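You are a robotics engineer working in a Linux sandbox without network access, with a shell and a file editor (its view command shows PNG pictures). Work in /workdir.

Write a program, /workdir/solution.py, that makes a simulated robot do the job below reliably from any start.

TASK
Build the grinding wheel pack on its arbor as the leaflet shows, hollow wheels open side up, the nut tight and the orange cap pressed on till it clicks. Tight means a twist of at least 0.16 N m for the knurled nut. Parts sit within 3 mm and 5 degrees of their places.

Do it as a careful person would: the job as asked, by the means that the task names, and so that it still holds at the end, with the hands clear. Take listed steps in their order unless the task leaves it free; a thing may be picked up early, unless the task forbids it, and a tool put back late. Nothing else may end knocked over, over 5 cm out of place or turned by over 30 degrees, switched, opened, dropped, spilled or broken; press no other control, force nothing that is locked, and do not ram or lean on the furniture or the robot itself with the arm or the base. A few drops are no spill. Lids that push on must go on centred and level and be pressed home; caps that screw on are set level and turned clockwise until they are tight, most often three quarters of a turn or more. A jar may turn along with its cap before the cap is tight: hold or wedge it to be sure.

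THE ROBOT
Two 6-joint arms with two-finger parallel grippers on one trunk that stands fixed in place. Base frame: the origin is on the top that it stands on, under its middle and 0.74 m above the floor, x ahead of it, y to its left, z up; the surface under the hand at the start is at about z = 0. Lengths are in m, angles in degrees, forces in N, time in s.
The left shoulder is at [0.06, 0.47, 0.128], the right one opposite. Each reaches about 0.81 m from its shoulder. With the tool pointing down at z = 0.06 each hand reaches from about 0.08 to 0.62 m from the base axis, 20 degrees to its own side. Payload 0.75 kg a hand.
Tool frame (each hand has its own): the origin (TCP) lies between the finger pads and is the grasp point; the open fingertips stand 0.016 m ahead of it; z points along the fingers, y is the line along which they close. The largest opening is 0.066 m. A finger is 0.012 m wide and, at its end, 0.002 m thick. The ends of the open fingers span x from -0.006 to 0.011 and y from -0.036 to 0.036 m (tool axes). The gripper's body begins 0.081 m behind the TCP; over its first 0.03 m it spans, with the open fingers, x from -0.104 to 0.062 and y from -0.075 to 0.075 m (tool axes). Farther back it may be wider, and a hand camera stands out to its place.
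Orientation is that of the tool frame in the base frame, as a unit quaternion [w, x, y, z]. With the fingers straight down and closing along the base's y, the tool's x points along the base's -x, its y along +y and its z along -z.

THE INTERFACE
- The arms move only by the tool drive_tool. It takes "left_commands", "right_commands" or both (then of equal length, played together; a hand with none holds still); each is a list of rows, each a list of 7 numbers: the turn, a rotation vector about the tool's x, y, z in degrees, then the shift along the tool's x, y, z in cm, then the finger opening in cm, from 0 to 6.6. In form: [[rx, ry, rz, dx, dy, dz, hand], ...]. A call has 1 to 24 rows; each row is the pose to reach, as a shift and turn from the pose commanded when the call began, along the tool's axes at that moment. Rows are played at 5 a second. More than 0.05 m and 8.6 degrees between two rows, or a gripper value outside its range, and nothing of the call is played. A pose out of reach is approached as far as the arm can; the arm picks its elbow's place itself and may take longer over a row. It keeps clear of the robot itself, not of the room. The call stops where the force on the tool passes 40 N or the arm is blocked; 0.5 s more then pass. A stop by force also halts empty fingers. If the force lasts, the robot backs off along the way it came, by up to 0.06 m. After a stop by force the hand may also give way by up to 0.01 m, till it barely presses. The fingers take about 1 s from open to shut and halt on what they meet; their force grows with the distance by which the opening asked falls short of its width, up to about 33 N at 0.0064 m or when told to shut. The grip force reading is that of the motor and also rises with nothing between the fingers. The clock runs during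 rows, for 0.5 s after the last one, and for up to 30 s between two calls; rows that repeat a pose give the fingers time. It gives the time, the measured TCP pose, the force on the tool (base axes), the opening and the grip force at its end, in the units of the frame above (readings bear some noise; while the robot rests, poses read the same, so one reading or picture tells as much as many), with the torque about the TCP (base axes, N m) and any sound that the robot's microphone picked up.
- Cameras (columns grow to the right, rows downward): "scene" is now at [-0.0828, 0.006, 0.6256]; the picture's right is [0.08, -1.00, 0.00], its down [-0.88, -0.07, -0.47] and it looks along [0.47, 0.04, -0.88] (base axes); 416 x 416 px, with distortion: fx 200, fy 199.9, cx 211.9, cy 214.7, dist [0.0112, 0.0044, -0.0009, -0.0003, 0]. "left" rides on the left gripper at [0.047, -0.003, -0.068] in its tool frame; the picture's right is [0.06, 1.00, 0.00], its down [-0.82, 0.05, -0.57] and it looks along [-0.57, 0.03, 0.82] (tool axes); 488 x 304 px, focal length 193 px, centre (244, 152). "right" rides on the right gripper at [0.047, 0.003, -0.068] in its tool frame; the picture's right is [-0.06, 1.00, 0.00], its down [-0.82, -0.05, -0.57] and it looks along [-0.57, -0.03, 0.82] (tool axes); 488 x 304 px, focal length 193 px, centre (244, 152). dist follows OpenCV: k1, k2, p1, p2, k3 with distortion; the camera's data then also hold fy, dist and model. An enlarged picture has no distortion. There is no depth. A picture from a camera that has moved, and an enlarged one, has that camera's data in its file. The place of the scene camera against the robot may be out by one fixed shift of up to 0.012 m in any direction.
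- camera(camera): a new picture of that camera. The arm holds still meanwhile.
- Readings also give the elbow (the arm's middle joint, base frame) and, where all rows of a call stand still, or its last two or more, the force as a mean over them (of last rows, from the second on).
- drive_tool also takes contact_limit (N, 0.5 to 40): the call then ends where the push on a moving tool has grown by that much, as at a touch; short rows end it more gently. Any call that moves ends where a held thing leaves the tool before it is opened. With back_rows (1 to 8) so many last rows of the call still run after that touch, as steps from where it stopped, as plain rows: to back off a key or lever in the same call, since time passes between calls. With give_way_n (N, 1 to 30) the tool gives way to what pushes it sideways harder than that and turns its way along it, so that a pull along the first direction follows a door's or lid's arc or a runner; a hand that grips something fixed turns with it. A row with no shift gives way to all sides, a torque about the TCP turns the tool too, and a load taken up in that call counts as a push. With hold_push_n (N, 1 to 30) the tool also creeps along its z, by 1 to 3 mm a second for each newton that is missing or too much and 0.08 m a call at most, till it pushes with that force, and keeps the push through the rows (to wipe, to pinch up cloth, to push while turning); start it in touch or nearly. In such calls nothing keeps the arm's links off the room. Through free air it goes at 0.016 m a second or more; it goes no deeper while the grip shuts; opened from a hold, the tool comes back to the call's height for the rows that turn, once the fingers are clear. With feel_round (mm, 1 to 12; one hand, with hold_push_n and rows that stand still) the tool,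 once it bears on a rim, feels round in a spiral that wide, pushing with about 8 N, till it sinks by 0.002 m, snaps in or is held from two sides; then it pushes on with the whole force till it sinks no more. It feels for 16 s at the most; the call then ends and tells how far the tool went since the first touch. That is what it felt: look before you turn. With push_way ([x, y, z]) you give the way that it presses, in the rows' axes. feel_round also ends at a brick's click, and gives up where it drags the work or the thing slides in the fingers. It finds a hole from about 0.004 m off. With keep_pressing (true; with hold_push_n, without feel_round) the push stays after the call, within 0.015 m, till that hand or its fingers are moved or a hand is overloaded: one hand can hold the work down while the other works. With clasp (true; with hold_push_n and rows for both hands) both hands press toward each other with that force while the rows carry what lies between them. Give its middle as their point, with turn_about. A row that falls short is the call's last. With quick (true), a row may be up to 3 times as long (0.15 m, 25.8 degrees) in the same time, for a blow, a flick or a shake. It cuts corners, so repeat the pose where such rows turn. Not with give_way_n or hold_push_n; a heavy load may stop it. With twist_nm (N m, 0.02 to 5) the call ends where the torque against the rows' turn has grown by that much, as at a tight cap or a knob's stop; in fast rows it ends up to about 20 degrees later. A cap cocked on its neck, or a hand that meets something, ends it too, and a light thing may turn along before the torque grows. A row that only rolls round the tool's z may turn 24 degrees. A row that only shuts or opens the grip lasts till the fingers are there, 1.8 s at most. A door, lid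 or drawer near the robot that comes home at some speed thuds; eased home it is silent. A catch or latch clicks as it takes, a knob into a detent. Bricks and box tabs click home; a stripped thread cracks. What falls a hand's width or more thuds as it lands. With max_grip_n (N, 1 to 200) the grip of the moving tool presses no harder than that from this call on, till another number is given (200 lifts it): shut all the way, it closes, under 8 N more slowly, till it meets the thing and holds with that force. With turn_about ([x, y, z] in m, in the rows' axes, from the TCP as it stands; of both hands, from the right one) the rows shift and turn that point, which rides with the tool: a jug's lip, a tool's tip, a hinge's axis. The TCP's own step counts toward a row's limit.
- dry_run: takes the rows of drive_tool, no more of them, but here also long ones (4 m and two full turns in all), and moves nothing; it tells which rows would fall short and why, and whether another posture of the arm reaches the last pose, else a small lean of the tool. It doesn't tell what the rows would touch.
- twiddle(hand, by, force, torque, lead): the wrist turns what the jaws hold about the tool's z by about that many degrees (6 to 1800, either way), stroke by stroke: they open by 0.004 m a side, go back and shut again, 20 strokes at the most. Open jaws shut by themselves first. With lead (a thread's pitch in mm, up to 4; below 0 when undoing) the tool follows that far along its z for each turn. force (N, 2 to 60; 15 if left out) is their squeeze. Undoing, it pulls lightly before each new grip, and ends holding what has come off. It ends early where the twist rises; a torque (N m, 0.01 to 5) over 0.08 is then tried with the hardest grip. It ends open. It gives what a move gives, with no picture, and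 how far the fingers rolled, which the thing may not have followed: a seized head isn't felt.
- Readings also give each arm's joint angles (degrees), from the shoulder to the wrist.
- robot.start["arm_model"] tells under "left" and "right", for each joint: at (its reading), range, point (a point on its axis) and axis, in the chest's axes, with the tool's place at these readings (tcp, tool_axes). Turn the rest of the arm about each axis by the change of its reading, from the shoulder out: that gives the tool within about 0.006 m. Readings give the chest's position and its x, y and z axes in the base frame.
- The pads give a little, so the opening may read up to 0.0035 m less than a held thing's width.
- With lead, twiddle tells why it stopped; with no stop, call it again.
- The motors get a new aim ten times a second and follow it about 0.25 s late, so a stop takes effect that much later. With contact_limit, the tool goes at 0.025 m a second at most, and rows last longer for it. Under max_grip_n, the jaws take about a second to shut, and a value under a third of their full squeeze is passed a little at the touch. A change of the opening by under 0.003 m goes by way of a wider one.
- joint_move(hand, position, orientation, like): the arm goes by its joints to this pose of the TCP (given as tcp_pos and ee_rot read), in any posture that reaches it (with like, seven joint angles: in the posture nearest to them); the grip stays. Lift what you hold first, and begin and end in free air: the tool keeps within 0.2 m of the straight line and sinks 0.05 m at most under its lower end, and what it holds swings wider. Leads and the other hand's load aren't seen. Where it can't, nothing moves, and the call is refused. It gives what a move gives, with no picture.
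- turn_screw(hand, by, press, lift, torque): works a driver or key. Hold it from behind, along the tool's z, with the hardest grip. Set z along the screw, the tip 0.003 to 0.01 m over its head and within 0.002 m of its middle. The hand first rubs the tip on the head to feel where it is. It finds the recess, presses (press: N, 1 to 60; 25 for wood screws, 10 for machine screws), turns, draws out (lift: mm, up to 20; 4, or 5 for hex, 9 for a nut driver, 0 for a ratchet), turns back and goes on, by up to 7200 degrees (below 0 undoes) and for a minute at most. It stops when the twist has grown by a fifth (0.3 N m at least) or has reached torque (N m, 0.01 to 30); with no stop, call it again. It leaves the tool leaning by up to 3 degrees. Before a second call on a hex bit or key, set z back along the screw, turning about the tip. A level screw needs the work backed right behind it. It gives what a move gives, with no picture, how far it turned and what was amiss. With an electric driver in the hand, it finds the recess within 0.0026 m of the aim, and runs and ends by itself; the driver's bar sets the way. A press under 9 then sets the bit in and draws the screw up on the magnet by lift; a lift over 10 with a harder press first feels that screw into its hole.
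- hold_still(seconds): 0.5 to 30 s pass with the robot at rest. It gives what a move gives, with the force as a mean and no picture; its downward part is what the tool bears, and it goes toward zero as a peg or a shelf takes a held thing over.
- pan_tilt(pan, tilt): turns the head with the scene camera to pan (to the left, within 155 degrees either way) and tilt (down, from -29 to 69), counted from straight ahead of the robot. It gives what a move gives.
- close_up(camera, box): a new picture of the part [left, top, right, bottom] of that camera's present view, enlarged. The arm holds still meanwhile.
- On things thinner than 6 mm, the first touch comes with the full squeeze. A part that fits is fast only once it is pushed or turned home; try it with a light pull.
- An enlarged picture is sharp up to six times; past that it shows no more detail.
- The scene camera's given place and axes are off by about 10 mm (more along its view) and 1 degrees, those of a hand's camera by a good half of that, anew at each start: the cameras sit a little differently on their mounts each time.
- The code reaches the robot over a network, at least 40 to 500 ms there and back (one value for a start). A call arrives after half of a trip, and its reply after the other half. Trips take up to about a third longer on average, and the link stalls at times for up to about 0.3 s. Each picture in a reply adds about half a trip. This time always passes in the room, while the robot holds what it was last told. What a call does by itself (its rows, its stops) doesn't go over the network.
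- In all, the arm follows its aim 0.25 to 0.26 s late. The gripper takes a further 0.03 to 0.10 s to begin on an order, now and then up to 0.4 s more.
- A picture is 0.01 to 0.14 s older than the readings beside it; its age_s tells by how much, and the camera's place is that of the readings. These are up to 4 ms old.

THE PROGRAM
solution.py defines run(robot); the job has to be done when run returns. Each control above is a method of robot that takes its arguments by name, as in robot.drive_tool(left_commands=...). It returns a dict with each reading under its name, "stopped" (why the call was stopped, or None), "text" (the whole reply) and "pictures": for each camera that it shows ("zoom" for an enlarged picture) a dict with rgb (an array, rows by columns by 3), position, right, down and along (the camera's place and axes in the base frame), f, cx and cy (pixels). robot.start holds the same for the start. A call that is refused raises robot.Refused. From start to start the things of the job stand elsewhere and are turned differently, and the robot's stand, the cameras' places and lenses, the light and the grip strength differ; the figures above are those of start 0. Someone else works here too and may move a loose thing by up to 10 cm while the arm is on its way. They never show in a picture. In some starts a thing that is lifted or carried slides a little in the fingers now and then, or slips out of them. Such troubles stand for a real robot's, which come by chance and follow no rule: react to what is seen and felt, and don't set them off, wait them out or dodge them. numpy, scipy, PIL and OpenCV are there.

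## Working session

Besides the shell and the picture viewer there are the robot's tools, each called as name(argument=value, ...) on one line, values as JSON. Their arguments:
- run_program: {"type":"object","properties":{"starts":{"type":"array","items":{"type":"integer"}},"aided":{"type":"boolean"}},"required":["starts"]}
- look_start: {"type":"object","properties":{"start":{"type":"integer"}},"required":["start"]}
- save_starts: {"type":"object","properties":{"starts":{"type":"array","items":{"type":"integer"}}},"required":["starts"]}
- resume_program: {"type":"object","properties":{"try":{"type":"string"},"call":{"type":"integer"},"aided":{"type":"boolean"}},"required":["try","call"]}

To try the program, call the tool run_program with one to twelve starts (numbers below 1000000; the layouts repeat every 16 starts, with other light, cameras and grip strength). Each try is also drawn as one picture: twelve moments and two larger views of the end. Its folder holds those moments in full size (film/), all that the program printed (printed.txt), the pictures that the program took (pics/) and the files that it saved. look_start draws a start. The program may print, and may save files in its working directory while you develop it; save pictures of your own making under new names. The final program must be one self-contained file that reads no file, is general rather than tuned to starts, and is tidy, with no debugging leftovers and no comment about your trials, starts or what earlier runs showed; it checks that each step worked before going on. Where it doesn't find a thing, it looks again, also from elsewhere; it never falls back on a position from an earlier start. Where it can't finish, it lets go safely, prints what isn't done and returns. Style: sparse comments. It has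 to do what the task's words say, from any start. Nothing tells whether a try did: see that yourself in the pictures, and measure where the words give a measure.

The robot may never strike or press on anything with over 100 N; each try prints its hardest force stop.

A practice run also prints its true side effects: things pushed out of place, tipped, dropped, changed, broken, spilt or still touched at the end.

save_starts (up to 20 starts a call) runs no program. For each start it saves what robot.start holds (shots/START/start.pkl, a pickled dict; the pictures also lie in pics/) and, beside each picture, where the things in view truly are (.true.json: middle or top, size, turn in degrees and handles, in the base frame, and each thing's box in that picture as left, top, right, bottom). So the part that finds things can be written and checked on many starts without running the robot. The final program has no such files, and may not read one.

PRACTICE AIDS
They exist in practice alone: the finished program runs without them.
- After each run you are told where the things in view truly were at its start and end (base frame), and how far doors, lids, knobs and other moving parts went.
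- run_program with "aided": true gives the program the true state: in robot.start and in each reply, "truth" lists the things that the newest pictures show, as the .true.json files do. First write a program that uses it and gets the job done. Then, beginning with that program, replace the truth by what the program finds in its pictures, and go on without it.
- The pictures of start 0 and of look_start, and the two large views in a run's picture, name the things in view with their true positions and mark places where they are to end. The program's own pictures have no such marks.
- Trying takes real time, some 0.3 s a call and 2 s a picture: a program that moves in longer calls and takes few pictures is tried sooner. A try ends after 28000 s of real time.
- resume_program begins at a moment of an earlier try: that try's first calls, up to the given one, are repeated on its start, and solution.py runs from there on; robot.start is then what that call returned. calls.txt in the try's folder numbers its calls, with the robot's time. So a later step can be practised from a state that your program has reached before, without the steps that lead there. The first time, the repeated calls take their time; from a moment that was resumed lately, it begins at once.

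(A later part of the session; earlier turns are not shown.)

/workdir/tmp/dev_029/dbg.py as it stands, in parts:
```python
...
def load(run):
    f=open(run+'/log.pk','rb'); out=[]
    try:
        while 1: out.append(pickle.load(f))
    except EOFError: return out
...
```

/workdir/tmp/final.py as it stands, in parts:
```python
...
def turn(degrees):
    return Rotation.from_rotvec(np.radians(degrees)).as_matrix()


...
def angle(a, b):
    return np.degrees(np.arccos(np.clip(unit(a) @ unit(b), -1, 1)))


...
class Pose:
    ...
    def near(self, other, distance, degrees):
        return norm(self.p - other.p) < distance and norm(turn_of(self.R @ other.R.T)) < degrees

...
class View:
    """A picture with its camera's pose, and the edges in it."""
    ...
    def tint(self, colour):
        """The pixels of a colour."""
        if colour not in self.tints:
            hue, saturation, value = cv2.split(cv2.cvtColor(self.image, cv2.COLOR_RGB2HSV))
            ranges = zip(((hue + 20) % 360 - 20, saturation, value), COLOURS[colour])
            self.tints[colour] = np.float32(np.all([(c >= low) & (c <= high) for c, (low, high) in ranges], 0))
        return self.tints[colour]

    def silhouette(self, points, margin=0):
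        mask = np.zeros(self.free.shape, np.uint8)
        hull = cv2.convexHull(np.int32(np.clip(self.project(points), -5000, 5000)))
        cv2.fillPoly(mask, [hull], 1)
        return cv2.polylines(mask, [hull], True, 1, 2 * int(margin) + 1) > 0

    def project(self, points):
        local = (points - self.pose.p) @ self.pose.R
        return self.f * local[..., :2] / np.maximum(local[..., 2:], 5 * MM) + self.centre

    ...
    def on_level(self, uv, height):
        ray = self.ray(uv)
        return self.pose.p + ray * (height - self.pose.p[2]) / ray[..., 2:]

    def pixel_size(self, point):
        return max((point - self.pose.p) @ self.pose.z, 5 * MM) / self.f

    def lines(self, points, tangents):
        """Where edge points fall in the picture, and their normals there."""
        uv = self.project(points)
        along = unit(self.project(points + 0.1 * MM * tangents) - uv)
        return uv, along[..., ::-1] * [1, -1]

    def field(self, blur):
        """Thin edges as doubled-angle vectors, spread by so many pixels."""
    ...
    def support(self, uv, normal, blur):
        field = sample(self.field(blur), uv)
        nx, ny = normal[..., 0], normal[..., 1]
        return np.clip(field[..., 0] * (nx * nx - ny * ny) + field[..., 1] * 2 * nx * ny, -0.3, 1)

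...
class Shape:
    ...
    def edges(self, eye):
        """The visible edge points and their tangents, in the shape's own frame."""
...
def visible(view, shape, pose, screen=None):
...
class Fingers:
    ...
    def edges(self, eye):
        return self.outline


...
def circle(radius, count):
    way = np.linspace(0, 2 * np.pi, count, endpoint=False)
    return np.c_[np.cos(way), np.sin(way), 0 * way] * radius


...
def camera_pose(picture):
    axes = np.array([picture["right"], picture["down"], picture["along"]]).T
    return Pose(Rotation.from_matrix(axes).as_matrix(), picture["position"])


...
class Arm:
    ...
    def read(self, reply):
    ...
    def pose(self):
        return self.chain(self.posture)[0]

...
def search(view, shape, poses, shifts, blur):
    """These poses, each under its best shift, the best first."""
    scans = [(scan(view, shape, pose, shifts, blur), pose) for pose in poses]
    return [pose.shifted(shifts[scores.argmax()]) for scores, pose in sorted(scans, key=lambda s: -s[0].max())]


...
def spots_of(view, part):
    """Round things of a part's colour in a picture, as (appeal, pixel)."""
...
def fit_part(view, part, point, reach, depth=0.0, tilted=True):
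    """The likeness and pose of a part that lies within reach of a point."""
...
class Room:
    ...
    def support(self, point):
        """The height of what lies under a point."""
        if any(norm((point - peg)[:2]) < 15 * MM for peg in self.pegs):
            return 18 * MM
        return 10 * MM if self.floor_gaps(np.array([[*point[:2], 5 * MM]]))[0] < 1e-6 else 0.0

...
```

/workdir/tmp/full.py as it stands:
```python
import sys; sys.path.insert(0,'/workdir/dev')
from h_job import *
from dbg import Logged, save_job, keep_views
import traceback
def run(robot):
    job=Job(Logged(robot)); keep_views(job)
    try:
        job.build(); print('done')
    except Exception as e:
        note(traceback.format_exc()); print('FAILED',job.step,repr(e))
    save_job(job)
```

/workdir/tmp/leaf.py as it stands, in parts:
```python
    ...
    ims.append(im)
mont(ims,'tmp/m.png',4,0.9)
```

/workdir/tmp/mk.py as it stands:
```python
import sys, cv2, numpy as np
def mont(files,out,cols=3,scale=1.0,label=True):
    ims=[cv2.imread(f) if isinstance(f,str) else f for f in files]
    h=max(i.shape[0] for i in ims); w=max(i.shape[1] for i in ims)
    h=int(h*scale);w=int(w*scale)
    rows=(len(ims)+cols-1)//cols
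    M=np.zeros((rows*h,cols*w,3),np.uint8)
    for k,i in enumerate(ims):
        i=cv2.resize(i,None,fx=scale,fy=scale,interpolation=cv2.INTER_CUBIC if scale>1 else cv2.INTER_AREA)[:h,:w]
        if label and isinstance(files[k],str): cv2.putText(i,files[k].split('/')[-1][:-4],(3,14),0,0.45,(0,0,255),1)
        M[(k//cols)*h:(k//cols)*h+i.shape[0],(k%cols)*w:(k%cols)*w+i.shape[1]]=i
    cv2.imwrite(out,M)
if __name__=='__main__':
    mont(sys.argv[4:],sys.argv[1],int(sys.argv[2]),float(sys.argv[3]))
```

```bash
cd /workdir; ls runs/032_start105; python3 - <<'E'
import re
L=[l.split() for l in open('/workdir/runs/032_start105/calls.txt')]
t0=0;out=[]
for l in L[270:520]:
    t=float(l[1]); out.append(('\n%s@%s C'%(l[0],l[1]) if l[3]=='close_up' else '%.1f'%(t-t0))+(' '+' '.join(l[4:]) if len(l)>4 else '')); t0=t
print(' '.join(out))
E
```

```text
calls.txt
film
film.png
pics
printed.txt
solution.py

271@486.4 C 8.4 
273@495.0 C 4.4 
275@499.7 C 2.2 
277@502.2 C 2.3 
279@504.8 C 1.2 1.6 1.0 1.3 
284@510.2 C 4.0 
286@514.5 C 1.7 1.0 1.7 1.8 1.4 1.2 
293@523.6 C 5.7 
295@529.6 C 2.3 
297@532.2 C 1.2 1.8 
300@535.5 C 1.3 1.6 1.1 1.3 
305@541.0 C 2.1 1.2 1.4 1.3 3.9 
311@551.2 C 
312@553.5 C 
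313@554.0 C 
314@554.4 C 
315@554.9 C 
316@555.4 C 
317@555.8 C 
318@556.3 C 
319@556.8 C 
320@557.2 C 
321@557.7 C 
322@558.1 C 
323@558.6 C 8.1 2.9 
326@569.9 C 4.6 
328@574.7 C 
329@576.8 C 
330@577.2 C 
331@577.7 C 
332@578.1 C 
333@578.6 C 
334@579.0 C 
335@579.5 C 
336@580.0 C 
337@580.4 C 
338@580.9 C 
339@581.4 C 
340@581.8 C 7.8 
342@589.9 C 5.6 
344@595.7 C 5.7 
346@601.6 C 5.4 4.1 
349@611.3 C 6.3 5.1 1.0 
353@624.0 C 5.7 
355@630.0 C 4.3 
357@634.6 C 6.7 1.1 
360@642.7 C 6.4 
362@649.4 C 6.2 4.5 
365@660.4 C 4.0 
367@664.7 C 4.3 
369@669.3 C 3.7 
371@673.3 C 5.6 4.5 
374@683.7 C 4.2 
376@688.2 C 3.6 
378@692.0 C 3.8 
380@696.0 C 4.7 4.8 
383@705.8 C 4.2 
385@710.3 C 3.2 
387@713.8 C 3.7 
389@717.8 C 5.3 5.0 2.1 
393@730.5 C 5.7 
395@736.5 C 6.7 2.0 
398@745.5 C 4.1 
400@750.0 C 4.7 5.1 4.9 3.0 
405@768.0 C 4.4 
407@772.7 C 6.5 2.0 
410@781.5 C 3.8 
412@785.6 C 15.6 3.7 
415@805.1 C 14.2 1.7 3.7 
419@825.0 C 
420@826.6 C 
421@827.1 C 
422@827.6 C 
423@828.0 C 
424@828.5 C 
425@828.9 C 
426@829.4 C 
427@829.8 C 
428@830.3 C 
429@830.7 C 
430@831.2 C 
431@831.6 C 
432@834.6 C 
433@836.3 C 
434@836.8 C 
435@837.2 C 
436@837.7 C 
437@838.1 C 
438@838.6 C 
439@839.0 C 
440@839.5 C 
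441@839.9 C 
442@840.4 C 
443@840.8 C 
444@841.3 C 6.9 
446@848.5 C 3.8 
448@852.6 C 13.1 
450@866.0 C 10.1 1.7 3.6 
454@881.7 C 
455@883.3 C 
456@883.7 C 
457@884.2 C 
458@884.6 C 
459@885.1 C 
460@885.5 C 
461@886.0 C 
462@886.4 C 
463@886.9 C 
464@887.3 C 
465@887.8 C 
466@888.2 C 
467@891.2 C 
468@892.8 C 
469@893.3 C 
470@893.7 C 
471@894.2 C 
472@894.6 C 
473@895.1 C 
474@895.5 C 
475@896.0 C 
476@896.5 C 
477@897.0 C 
478@897.4 C 
479@897.9 C 6.5 
481@904.7 C 3.8 
483@908.8 C 4.6 
485@913.6 C 5.2 4.1 
488@923.2 C 5.4 5.0 1.0 
492@934.9 C 5.4 
494@940.6 C 3.2 
496@944.1 C 6.3 1.0 
499@951.6 C 5.1 
501@957.0 C 5.1 4.5 
504@966.9 C 3.2 
506@970.4 C 3.2 
508@973.9 C 5.4 4.8 1.6 
512@986.0 C 2.0 
514@988.2 C 1.3 1.0 1.9 
518@992.7 C 1.2 1.4
```

View /workdir/runs/032_start105/film.png

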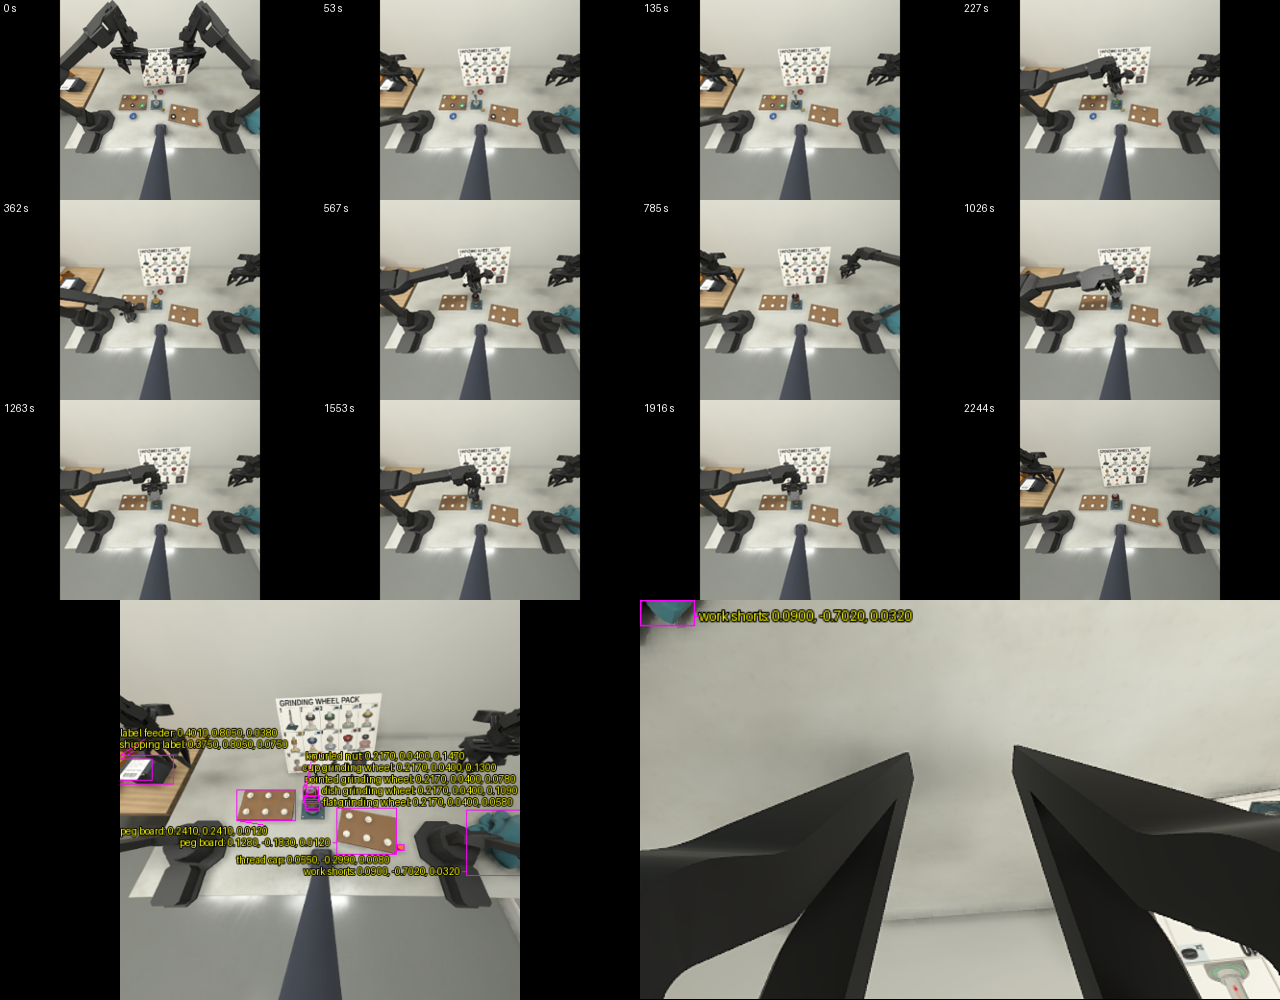

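```bash
cd /workdir; python3 - <<'E'
import json,glob,numpy as np,os
L=[l.split() for l in open('/workdir/runs/032_start105/calls.txt')]
C=[l for l in L if l[3]=='close_up']
P=sorted(glob.glob('runs/032_start105/pics/*_zoom.json'),key=lambda f:int(os.path.basename(f).split('_')[0]))
print(len(C),len(P)); print(open(P[0]).read()[:400])
import pickle; pickle.dump({int(c[0]):p[:-5]+'.png' for c,p in zip(C,P)},open('tmp/map105.pk','wb'))
t0=0;out=[]
for l in L[508:700]:
    t=float(l[1]); out.append(('\n%s@%s C'%(l[0],l[1]) if l[3]=='close_up' else '%.1f'%(t-t0))); t0=t
print(' '.join(out))
E
```

```text
302 302
{"position": [0.2214, 0.4581, 0.2856], "right": [-0.0634, 0.9979, -0.0152], "down": [0.8179, 0.0607, 0.5722], "along": [0.5719, 0.0239, -0.82], "f": 325.5, "cx": 244.0, "cy": 152.0, "age_s": 0.033}
979.3 4.8 1.6 
512@986.0 C 2.0 
514@988.2 C 1.3 1.0 1.9 
518@992.7 C 1.2 1.4 1.0 1.2 
523@997.8 C 5.3 3.4 
526@1006.8 C 1.3 1.0 5.4 2.3 2.2 1.2 
533@1020.5 C 5.2 4.8 1.5 1.2 
538@1033.5 C 1.4 1.0 1.0 1.0 1.4 5.4 1.4 3.0 
547@1049.4 C 1.3 1.0 1.0 1.0 1.4 9.4 1.3 1.0 1.0 3.0 
558@1071.1 C 1.2 1.1 1.0 1.4 5.4 1.4 3.0 
566@1086.0 C 1.2 1.0 1.0 1.0 1.4 5.4 1.8 3.0 
575@1102.1 C 1.3 1.0 1.0 1.0 1.4 5.4 1.8 3.0 
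584@1118.3 C 1.2 1.0 1.4 9.0 2.2 3.0 
591@1136.4 C 1.3 1.0 1.6 5.4 1.8 3.0 
598@1150.8 C 1.2 1.0 1.0 1.4 5.4 1.9 3.1 
606@1166.0 C 1.3 1.1 1.4 7.5 1.8 3.0 
613@1182.4 C 1.2 1.0 1.0 1.1 1.4 7.8 1.8 1.0 3.0 
623@1202.0 C 1.2 1.0 1.1 1.0 1.4 5.4 1.4 3.0 
632@1217.8 C 1.2 1.0 1.0 1.4 6.2 1.8 3.1 
640@1233.8 C 1.2 1.0 1.0 1.0 1.3 5.5 1.4 1.0 3.0 
650@1250.4 C 1.3 1.0 1.4 7.4 1.6 2.9 
657@1266.3 C 1.3 1.0 1.4 5.4 1.4 3.0 
664@1280.0 C 1.2 1.0 1.0 1.0 1.4 8.2 1.4 3.1 
673@1298.6 C 1.2 1.0 1.0 1.4 5.4 1.4 3.0 
681@1313.3 C 1.2 1.0 1.4 8.6 1.9 3.0 
688@1330.7 C 1.2 1.4 5.8 1.4 3.2 
694@1344.0 C 1.2 1.0 1.4 5.4 1.4 3.0
```

```bash
cd /workdir; cat > tmp/v105.py <<'E'
import pickle,sys,cv2; sys.path.insert(0,'tmp')
from mk import mont
m=pickle.load(open('tmp/map105.pk','rb')); ims=[]
for c in map(int,sys.argv[1:]):
    im=cv2.imread(m[c]); im=cv2.resize(im,(488,304)) if im.shape[0]!=304 else im; cv2.putText(im,str(c),(3,24),0,0.9,(0,0,255),2); ims.append(im)
mont(ims,'tmp/m.png',4,0.75)
E
python3 tmp/v105.py 275 279 284 286 293 295 297 300 305 326 512 514 518 523 526 533 538 547 575 606
```

```text
(no output)
```

View /workdir/tmp/m.png

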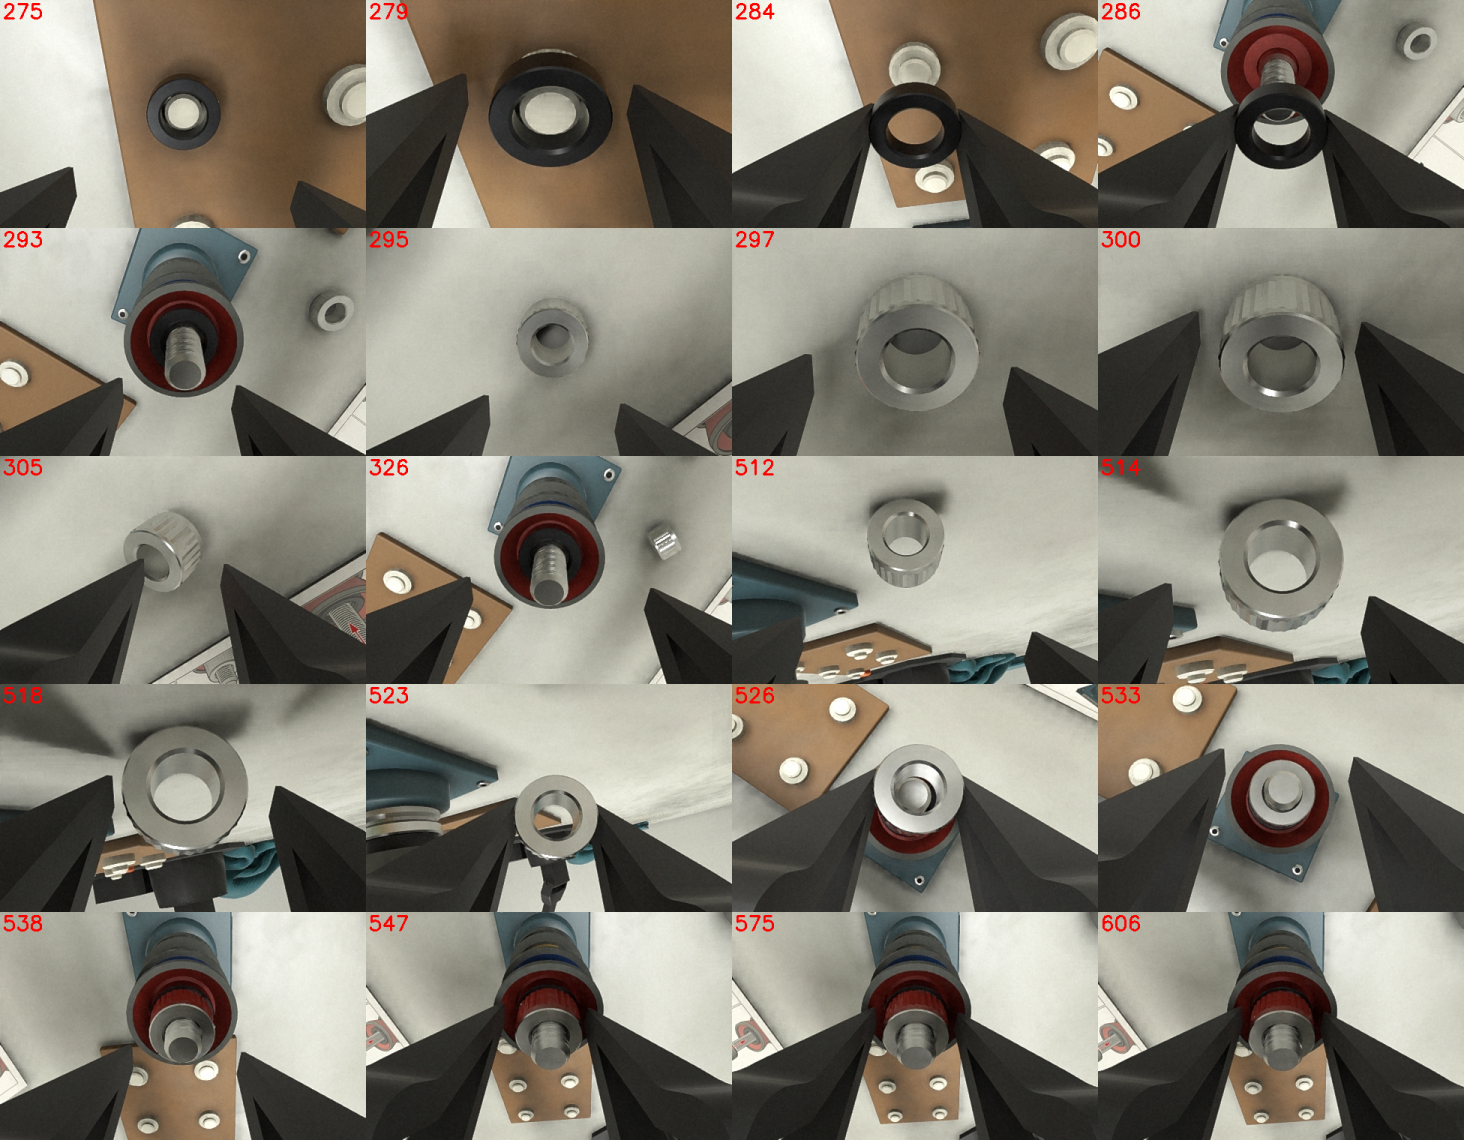

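```bash
cd /workdir; cat > solution.py <<'E'
def run(robot):
    r=robot.camera(camera='left')
    for t in r.get('truth',[]):
        if 'nut' in str(t): print(t)
    print(r['left_tcp_pos'],r['left_opening'])
E
python3 - <<'E'
import json
for s in (0,14):
    d=json.load(open(f'/workdir/shots/{s}/pics/000_scene.true.json'))
    d=d if isinstance(d,list) else d.get('things',d)
    for t in d:
        if 'nut' in str(t) or 'cap' in str(t): print(t)
E
```

```text
{'name': 'knurled nut', 'centre': [0.178, -0.316, 0.01], 'size': [0.03, 0.03, 0.02], 'yaw': 24.0, 'tilt': 0, 'foot_top_z': [0.0, 0.02], 'box': [314, 238, 326, 249]}
{'name': 'thread cap', 'centre': [0.274, -0.097, 0.013], 'size': [0.022, 0.022, 0.016], 'yaw': -17.0, 'tilt': 139, 'foot_top_z': [-0.001, 0.027], 'box': [248, 210, 255, 216]}
{'name': 'knurled nut', 'centre': [0.106, -0.333, 0.016], 'size': [0.03, 0.03, 0.02], 'yaw': 88.0, 'tilt': 33, 'foot_top_z': [-0.002, 0.034], 'box': [313, 222, 325, 232]}
{'name': 'thread cap', 'centre': [0.025, -0.184, 0.008], 'size': [0.022, 0.022, 0.016], 'yaw': -104.0, 'tilt': 0, 'foot_top_z': [0.0, 0.016], 'box': [268, 248, 277, 256]}
```

resume_program(try="032_start105", call=526, aided=true)

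```text
start 105: the program crashed; ended at 1008 s after 1 calls; force stops 0; side effects: wp nut is still touched; picture: runs/034_start105/film.png
truly, at the start (base frame, m): back flange middle [0.105, -0.096, 0.023], turned -102.0 degrees; flat grinding wheel middle [0.201, 0.161, 0.023], turned -90.0 degrees; short spacer middle [0.282, 0.321, 0.023], turned -90.0 degrees; pointed grinding wheel middle [0.281, 0.241, 0.023], turned -90.0 degrees; long spacer middle [0.164, -0.015, 0.015], turned -175.0 degrees; dish grinding wheel middle [0.112, 0.223, 0.007], turned 5.0 degrees; short spacer middle [0.167, -0.191, 0.023], turned -102.0 degrees; cup grinding wheel middle [0.347, 0.007, 0.01], turned -157.0 degrees; clamp collar middle [0.201, 0.241, 0.023], turned -90.0 degrees; knurled nut middle [0.344, 0.076, 0.01], turned -163.0 degrees; thread cap middle [0.055, -0.299, 0.008], turned 58.0 degrees; peg board middle [0.241, 0.241, 0.012], turned -90.0 degrees; peg board middle [0.128, -0.183, 0.012], turned -102.0 degrees; wheel pack leaflet middle [0.532, -0.032, 0.133], turned -84.0 degrees
truly, at the end (base frame, m): cup grinding wheel middle [0.217, 0.04, 0.13], turned -170.0 degrees; clamp collar middle [0.217, 0.04, 0.133], turned -54.0 degrees; knurled nut middle [0.215, 0.038, 0.186], turned 90.0 degrees; thread cap middle [0.055, -0.299, 0.008], turned 58.0 degrees; peg board middle [0.241, 0.241, 0.012], turned -90.0 degrees; peg board middle [0.128, -0.183, 0.012], turned -102.0 degrees; wheel pack leaflet middle [0.532, -0.032, 0.133], turned -84.0 degrees; work shorts middle [0.09, -0.702, 0.032], its own corners (two of the hem, then the upper outer ends) [[0.045, -0.694, 0.001], [0.056, -0.807, 0.001], [0.165, -0.816, 0.006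], [0.185, -0.695, 0.002]], the middle of its top edge [0.122, -0.777, 0.001], 19% lying open
{'name': 'knurled nut', 'centre': [0.215, 0.038, 0.186], 'size': [0.03, 0.03, 0.02], 'yaw': 90.0, 'tilt': 179, 'foot_top_z': [0.175, 0.196]}
Traceback (most recent call last):
  File "solution.py", line 5, in run
    print(r['left_tcp_pos'],r['left_opening'])
          ~^^^^^^^^^^^^^^^^
KeyError: 'left_tcp_pos'
```

```bash
cd /workdir; python3 - <<'E'
import pickle,sys,cv2; sys.path.insert(0,'tmp')
from mk import mont
m=pickle.load(open('tmp/map105.pk','rb')); ims=[]
for c,(x,y) in {297:(245,155),300:(245,150),305:(218,130),514:(242,140),518:(245,142),526:(249,145)}.items():
    im=cv2.imread(m[c])[max(y-110,0):y+110,x-110:x+110]; im=cv2.resize(im,None,fx=2.2,fy=2.2,interpolation=cv2.INTER_CUBIC); cv2.putText(im,str(c),(3,24),0,0.9,(0,0,255),2); ims.append(im)
mont(ims,'tmp/m.png',3,1)
E
```

```text
(no output)
```

View /workdir/tmp/m.png

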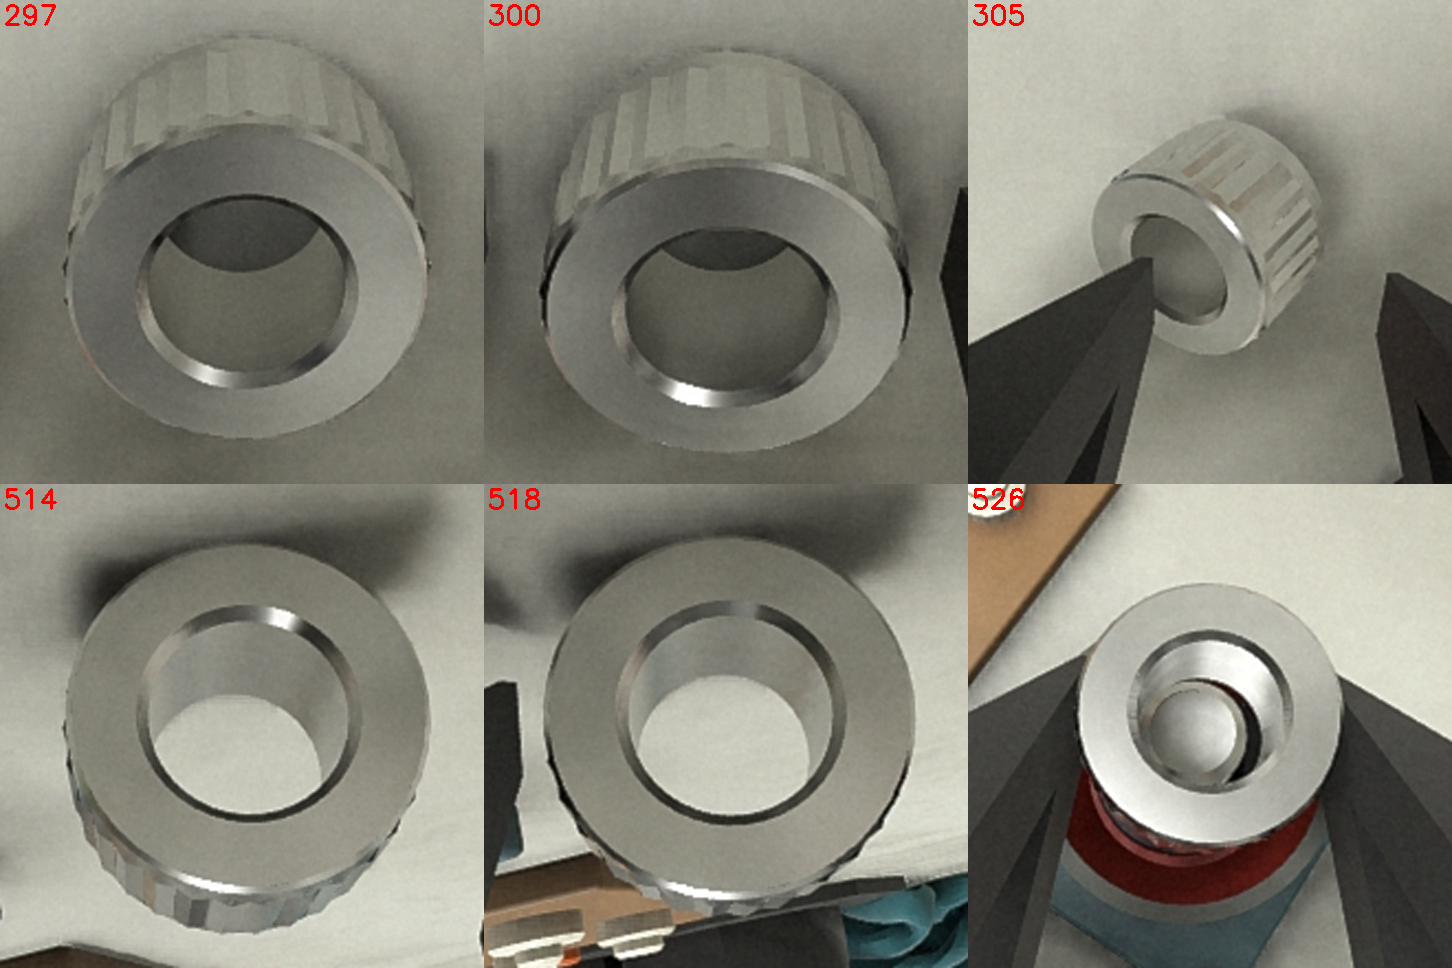

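```bash
cd /workdir; cp tmp/full.py solution.py; cat > tmp/t105.py <<'E'
import sys,pickle,json; sys.path[:0]=['dev','tmp']
from h_job import *
from mk import mont
np.set_printoptions(precision=1,suppress=True)
m=pickle.load(open('tmp/map105.pk','rb'))
def view(c):
    p=json.load(open(m[c][:-4]+'.json')); p['rgb']=cv2.imread(m[c])[...,::-1].copy(); return View(p,camera_pose(p))
if __name__=='__main__':
    ims=[]; N=np.array([0.345,0.07,0.015])
    for c in sorted(m):
        if not 305<c<513: continue
        v=view(c); uv=v.project(N)
        if (v.pose.inv(N)[2]>0.03) and (abs(uv-v.size/2)<v.size/2-15).all():
            sp=spots_of(v,NUT); near=[(i,round(a,2)) for i,(a,q) in enumerate(sp) if norm(v.on_level(q,0.016)-N)<0.035]
            s,P=fit_part(v,NUT,v.on_level(sp[near[0][0]][1],0.016),0.012) if near else fit_part(v,NUT,N,0.03)
            print(c,v.size,'px/mm %.1f'%(MM/v.pixel_size(N)),near,len(sp),round(s,2),P.p/MM,round(angle(P.z,Z)))
            u,w=np.int32(v.project(P.p) if near else uv); r=int(0.035/v.pixel_size(N)); im=cv2.copyMakeBorder(v.rgb[...,::-1],r,r,r,r,0)[w:w+2*r,u:u+2*r]
            im=cv2.resize(im,(200,200),interpolation=cv2.INTER_CUBIC); cv2.putText(im,str(c),(3,20),0,0.7,(0,0,255),2); ims.append(im)
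    mont(ims[:28],'tmp/m.png',7,1)
E
python3 tmp/t105.py | head -40
python3 - <<'E'
import sys,glob,re,json; sys.path[:0]=['/workdir/dev']
from h_job import *
import dbg
E0,E1,E2=[],[],[]
for r in sorted(glob.glob('/workdir/runs/0[23]*_start*')):
    try: t=open(r+'/out.txt').read()
    except: continue
    a=re.search(r'scene arbor \S+ \[(.*?)\] \[(.*?)\]',t); c=re.findall(r'calibrated \[(.*?)\]',t)
    if not a or (not c and '101' not in r): continue
    p,w=(np.array(x.split(),float) for x in a.groups()); true=np.array(c[-1].split(),float)[:2] if c else np.array([267,-10.])
    eye=np.array(json.load(open(r+'/pics/000_scene.json'))['position'])/MM
    def lev(p): return (eye+(p-eye)*eye[2]/(eye[2]-p[2]))[:2]
    E0.append(lev(p)-true); E1.append(lev(eye+turn(-w*[1,1,0])@(p-eye))-true); E2.append((eye+turn(-w*[1,1,0])@(p-eye))[:2]-true)
for E in (E0,E1,E2): E=np.array(E); print(len(E),E.mean(0).round(1),E.std(0).round(1),np.sort(norm(E,axis=1))[-5:].round())
E
```

```text
311 [416 416] px/mm 0.4 [] 12 0.41 [319.6  61.7  -3.6] 87
316 [416 416] px/mm 1.2 [(0, np.float64(5.99)), (8, np.float64(3.01)), (11, np.float64(2.82))] 12 0.28 [330.2  61.9  17.4] 37
317 [416 416] px/mm 1.3 [(8, np.float64(5.58))] 12 0.25 [331.1  62.8  17.3] 35
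326 [488 304] px/mm 1.5 [(4, np.float64(3.78))] 12 0.23 [326.9  37.1  15. ] 59
328 [416 416] px/mm 0.4 [] 12 0.42 [319.8  60.2  -3.6] 84
333 [416 416] px/mm 1.2 [(0, np.float64(6.03)), (8, np.float64(2.96)), (11, np.float64(2.82))] 12 0.28 [329.9  61.2  17.4] 38
334 [416 416] px/mm 1.3 [(7, np.float64(5.66))] 12 0.26 [330.7  62.7  17.6] 34
342 [488 304] px/mm 1.6 [(7, np.float64(4.02))] 12 0.25 [339.2  46.9  15.3] 83
344 [488 304] px/mm 1.9 [(0, np.float64(9.68))] 12 0.28 [335.6  42.4  17.5] 88
346 [488 304] px/mm 1.4 [] 12 0.03 [321.7  63.9  -2.7] 67
360 [488 304] px/mm 2.2 [(0, np.float64(7.4)), (7, np.float64(3.67))] 12 0.29 [317.1  42.6  15.7] 86
380 [488 304] px/mm 1.3 [] 12 0.09 [364.5  64.9  13.9] 78
419 [416 416] px/mm 0.4 [] 12 0.41 [319.7  60.1  -3.7] 84
424 [416 416] px/mm 1.2 [(0, np.float64(5.81)), (8, np.float64(3.13)), (11, np.float64(2.71))] 12 0.28 [322.5  61.9  12.7] 87
425 [416 416] px/mm 1.3 [(6, np.float64(5.72))] 12 0.25 [331.2  62.8  17.1] 34
432 [416 416] px/mm 0.4 [] 12 0.44 [319.5  61.8  -3.6] 85
437 [416 416] px/mm 1.2 [(0, np.float64(5.88)), (7, np.float64(3.1)), (9, np.float64(2.98))] 12 0.28 [329.7  61.8  17.9] 38
438 [416 416] px/mm 1.3 [(6, np.float64(5.71))] 12 0.25 [331.   62.6  17.2] 34
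446 [488 304] px/mm 1.5 [(5, np.float64(3.92))] 12 0.23 [337.7  46.8  13.6] 83
448 [488 304] px/mm 1.9 [(0, np.float64(9.15))] 12 0.26 [336.5  43.4  18.7] 84
454 [416 416] px/mm 0.4 [] 12 0.41 [319.4  61.6  -3.7] 87
459 [416 416] px/mm 1.2 [(0, np.float64(5.99)), (8, np.float64(3.07)), (11, np.float64(2.84))] 12 0.28 [330.6  62.2  17.5] 34
460 [416 416] px/mm 1.3 [(8, np.float64(5.6))] 12 0.25 [330.8  62.8  17.7] 34
467 [416 416] px/mm 0.4 [] 12 0.43 [319.3  61.6  -3.8] 88
472 [416 416] px/mm 1.2 [(0, np.float64(5.93)), (8, np.float64(3.09)), (11, np.float64(2.65))] 12 0.28 [330.5  62.1  17.4] 35
473 [416 416] px/mm 1.3 [(7, np.float64(5.69))] 12 0.25 [331.   62.6  17.3] 34
481 [488 304] px/mm 1.6 [(1, np.float64(7.24)), (6, np.float64(4.3))] 12 0.26 [336.5  44.7  17.8] 84
483 [488 304] px/mm 1.9 [(1, np.float64(9.04))] 12 0.26 [336.4  43.7  18.5] 83
485 [488 304] px/mm 1.4 [] 12 0.03 [321.6  61.4  -1.8] 68
488 [488 304] px/mm 1.1 [(4, np.float64(3.03))] 12 0.18 [331.5  52.6  21.9] 84
499 [488 304] px/mm 2.1 [(0, np.float64(7.54)), (5, np.float64(3.79))] 12 0.31 [317.2  42.7  16.1] 86
501 [488 304] px/mm 2.1 [(1, np.float64(8.21)), (3, np.float64(6.05))] 12 0.33 [336.7  43.5  16.7] 88
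512 [488 304] px/mm 4.1 [(3, np.float64(4.67)), (6, np.float64(2.9))] 12 0.26 [330.   42.8  18.9] 51
46 [0.5 0.7] [10.4 11.8] [22. 23. 29. 29. 34.]
46 [ 6.8 -0.4] [8.7 9. ] [22. 23. 26. 27. 28.]
46 [ 2.4 -0.4] [9.2 9. ] [18. 20. 22. 22. 30.]
```

View /workdir/tmp/m.png

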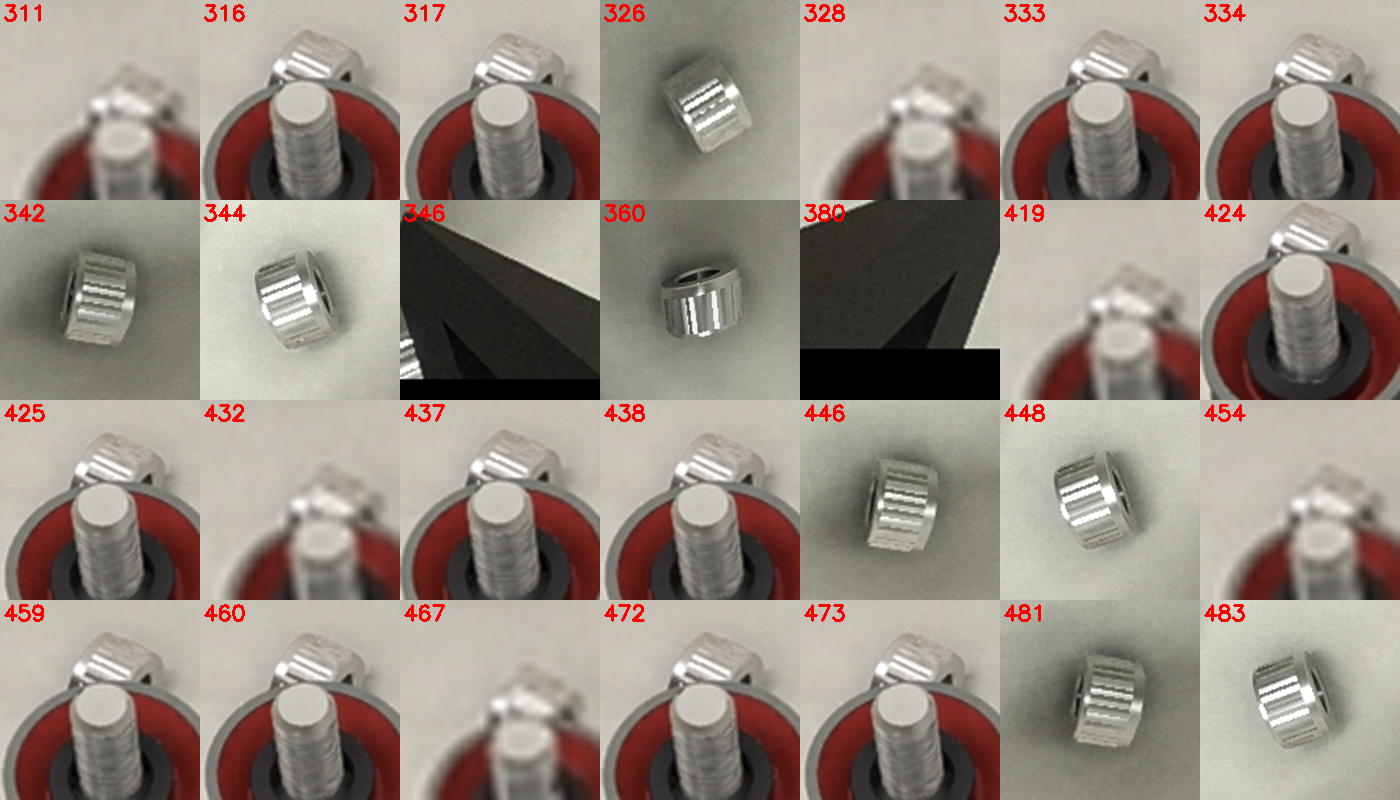

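```bash
cd /workdir; cat > tmp/t106.py <<'E'
import sys; sys.path[:0]=['dev','tmp']
from t105 import *
N=np.array([0.335,0.047,0.015]); ims=[]
for c in (326,342,344,360,446,448,488,499,501,512,514):
    v=view(c); sp=spots_of(v,NUT); q=min(sp,key=lambda s:norm(v.on_level(s[1],0.016)-N))[1]
    s,pose=fit_part(v,NUT,v.on_level(q,0.016),0.012); part=NUT
    points, tangents = visible(v, part.shape, pose); uv, normal = v.lines(pose(points), tangents @ pose.R.T)
    inside = v.silhouette(pose(part.hull)); support = v.support(uv, normal, 1.0)
    sector = np.int32((np.arctan2(*(uv - v.project(pose.p)).T) + np.pi) * 4 / np.pi) % 8
    shares = np.sort((np.bincount(sector, support, 8) + 0.5) / (np.bincount(sector, None, 8) + 1.5))
    ends = np.stack([v.project(pose(points + way * 1.8 * MM * tangents)) for way in (1, -1)], 1)
    drawn = cv2.polylines(np.zeros(inside.shape, np.uint8), np.int32(ends * 8 - 4), False, 1, 3, shift=3) > 0
    strength = norm(v.field(1.0)[inside], axis=1) * np.minimum(v.strength[inside] / (4 * v.floor), 1)
    print(c,round(s,2),'sup %.2f low %.2f count %.2f colour %.2f expl %.2f'%(support.mean(),shares[:3].mean(),min(len(uv)/len(part.shape.edges(np.array([0.1,0,0.2]))[0])/0.8,1)**0.4,v.tint('steel')[inside].mean(),(strength[drawn[inside]].sum()/strength.sum())**0.3),round(angle(pose.z,Z)))
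    u,w=np.int32(v.project(pose.p)); r=int(0.025/v.pixel_size(pose.p)); k=240/(2*r)
    im=cv2.resize(cv2.copyMakeBorder(v.rgb[...,::-1],r,r,r,r,0)[w:w+2*r,u:u+2*r],(240,240),interpolation=cv2.INTER_CUBIC)
    for p,g in zip(uv,support): cv2.circle(im,tuple(map(int,(p-[u-r,w-r])*k)),1,(0,255,0) if g>0.3 else (255,0,255),-1)
    ims.append(im)
mont(ims,'tmp/m.png',6,1)
E
python3 tmp/t106.py
```

```text
326 0.23 sup 0.30 low 0.20 count 1.00 colour 1.00 expl 0.90 59
342 0.3 sup 0.46 low 0.37 count 0.96 colour 0.98 expl 0.76 83
344 0.28 sup 0.49 low 0.33 count 0.94 colour 1.00 expl 0.73 88
360 0.11 sup 0.19 low 0.12 count 0.96 colour 0.95 expl 0.75 91
446 0.27 sup 0.45 low 0.32 count 0.96 colour 0.99 expl 0.74 82
448 0.26 sup 0.42 low 0.33 count 0.96 colour 1.00 expl 0.72 84
488 0.18 sup 0.47 low 0.09 count 0.80 colour 0.99 expl 0.79 84
499 0.1 sup 0.20 low 0.08 count 0.96 colour 0.96 expl 0.75 89
501 0.33 sup 0.52 low 0.40 count 0.96 colour 0.94 expl 0.76 88
512 0.26 sup 0.35 low 0.24 count 1.00 colour 0.99 expl 0.89 51
514 0.32 sup 0.39 low 0.32 count 1.00 colour 0.98 expl 0.90 56
```

View /workdir/tmp/m.png

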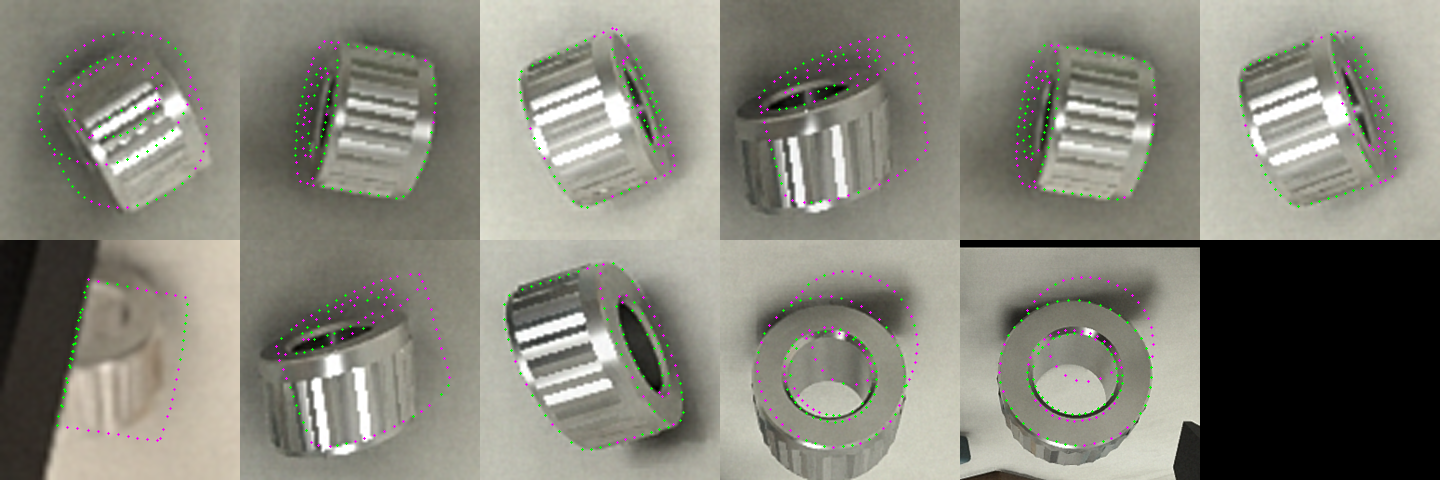

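```bash
cd /workdir; for r in runs/0{29,30,31,33}_*; do awk '/STEP 9/{f=1} /STEP 10/{f=0} f&&/on arbor/{s=$0; sub(/.*on arbor /,"",s); sc=substr(s,1,4); sub(/\].*/,"",s); n=split(s,a," "); printf "%s(%s) ",a[n],sc} END{print ""}' $r/out.txt | cut -c1-150; done; grep -n "hollow" dev/[c-h]*.py | grep -v DEV | cut -c1-160
```

```text
9.3(0.53) 9.6(0.59) 8.9(0.52) 7.9(0.45) 6.6(0.45) 5.5(0.45) 4.8(0.47) 3.7(0.43) 2.6(0.42) 1.7(0.43) 1.2(0.37) 1.(0.54) 
10.(0.61) 9.5(0.56) 8.7(0.51) 7.8(0.43) 6.7(0.49) 5.7(0.48) 4.6(0.48) 3.7(0.42) 2.4(0.41) 1.4(0.43) 0.7(0.39) 1.9(0.54) 
6.(0.31) 9.6(0.54) 9.2(0.37) 7.8(0.33) 7.4(0.36) 6.4(0.37) 5.3(0.41) 4.3(0.39) 3.1(0.4 ) 1.8(0.35) 2.3(0.34) 1.6(0.42) 
9.7(0.49) 9.1(0.55) 8.8(0.49) 7.7(0.49) 6.6(0.47) 5.7(0.47) 4.5(0.43) 3.5(0.44) 2.5(0.45) 1.6(0.41) 1.5(0.38) 1.3(0.5 ) 
9.2(0.6 ) 8.4(0.64) 8.2(0.53) 6.9(0.48) 5.4(0.48) 4.5(0.46) 3.9(0.44) 2.7(0.49) 1.8(0.44) 0.7(0.43) -0.2(0.44) -0.2(0.52) 
9.1(0.35) 10.1(0.6 ) 8.7(0.48) 7.4(0.49) 6.(0.44) 4.8(0.44) 4.2(0.52) 2.9(0.51) 2.2(0.48) 1.2(0.47) 0.5(0.42) 0.5(0.58) 
10.6(0.65) 9.1(0.59) 8.4(0.54) 7.4(0.51) 6.5(0.48) 5.4(0.44) 4.4(0.47) 3.2(0.4 ) 2.5(0.49) 1.3(0.43) 0.8(0.39) 1.5(0.51) 
9.3(0.54) 9.7(0.63) 8.4(0.38) 7.4(0.43) 6.3(0.46) 5.1(0.36) 6.4(0.27) 3.3(0.42) 2.(0.38) 1.4(0.32) 0.7(0.37) 0.3(0.55) 
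9.(0.35) 9.5(0.57) 8.8(0.47) 7.5(0.45) 6.6(0.36) 5.7(0.39) 4.7(0.39) 3.3(0.45) 2.5(0.41) 1.1(0.4 ) 1.1(0.4 ) 1.(0.52) 
10.3(0.53) 9.1(0.56) 8.2(0.49) 6.9(0.46) 6.6(0.44) 5.5(0.46) 4.3(0.51) 3.4(0.46) 2.5(0.46) 1.5(0.43) 0.4(0.43) 0.4(0.42) -0.2(0.44) 
9.1(0.33) 8.9(0.61) 8.2(0.46) 7.2(0.33) 6.4(0.41) 5.5(0.45) 4.5(0.36) 3.8(0.43) 2.5(0.43) 1.1(0.42) 0.4(0.51) 1.1(0.34) 0.6(0.55) 
9.3(0.63) 8.7(0.58) 8.2(0.52) 7.1(0.52) 5.6(0.45) 4.7(0.47) 4.3(0.44) 2.9(0.46) 1.4(0.45) 1.4(0.44) 0.9(0.43) 0.5(0.57) 
8.8(0.7 ) 8.8(0.67) 7.9(0.54) 7.(0.54) 5.8(0.48) 4.7(0.47) 3.8(0.43) 2.8(0.48) 1.8(0.5 ) 1.1(0.46) 0.7(0.44) 1.5(0.54) 
9.9(0.64) 9.6(0.63) 8.3(0.52) 7.4(0.5 ) 6.6(0.48) 5.6(0.48) 4.5(0.5 ) 3.4(0.49) 2.3(0.4 ) 1.3(0.44) 0.6(0.45) 0.6(0.54) 
8.9(0.58) 8.6(0.63) 7.9(0.56) 6.6(0.47) 5.8(0.49) 4.8(0.48) 3.9(0.45) 2.6(0.43) 1.9(0.46) 1.1(0.41) 0.3(0.42) 0.2(0.54) 
8.7(0.63) 8.9(0.62) 7.9(0.51) 7.1(0.53) 5.9(0.5 ) 4.8(0.5 ) 4.2(0.51) 2.9(0.48) 1.8(0.48) 1.1(0.48) 0.3(0.48) 0.2(0.53) 
8.7(0.61) 8.5(0.57) 8.1(0.48) 6.9(0.48) 6.(0.45) 5.1(0.42) 3.7(0.43) 2.6(0.41) 1.9(0.42) 0.5(0.41) 0.2(0.48) 0.1(0.55) 

9.6(0.63) 9.9(0.63) 9.7(0.49) 9.6(0.51) 8.5(0.46) 7.1(0.45) 5.9(0.5 ) 5.1(0.5 ) 4.2(0.48) 3.5(0.38) 2.4(0.37) 1.4(0.41) 1.3(0.42) 2.5(0.55) 
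dev/c_models.py:67:    def __init__(self, name, outline, colour, hollow=False):
dev/c_models.py:68:        self.name, self.outline, self.colour, self.hollow = name, np.array(outline, float), colour, hollow
dev/c_models.py:71:        self.rise = 8 * MM if hollow else self.height
dev/e_find.py:109:    axes = (Z, -Z) if part.hollow else (Z,)
dev/e_find.py:112:        axes = [axis for axis in directions(150) if part.hollow or axis[2] > 0]
dev/e_find.py:147:        if part.hollow or sum(kind is part for kind, _ in taken) < parts.count(part):
dev/g_plan.py:14:    """How wide the fingers open on the arbor: there is little room inside a hollow wheel."""
dev/g_plan.py:15:    return 2 * PACK[step].radius + 6 * MM if step and PACK[step - 1].hollow else spread_for(PACK[step])
dev/g_plan.py:20:    return tilt if part.hollow else min(tilt, 180 - tilt)
dev/g_plan.py:69:        axis = load.pose.z if part.hollow or load.pose.z[2] < 0 else -load.pose.z
dev/g_plan.py:97:        if not part.hollow and abs(lean) > 90:
dev/g_plan.py:108:        axis = axis if part.hollow or axis[2] > 0 else -axis
dev/g_plan.py:111:        waist = thing.pose.p + axis * (wide.min() if part.hollow and part is not CAP else 0)
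dev/g_plan.py:139:        most = (3 * MM if part.hollow and part is not CAP else part.height / 2 + 1 * MM) + 5 * MM * (not margin)
dev/h_job.py:215:        if other > score + 0.05 and (moved.z @ expected.z > 0 or not part.hollow):
```

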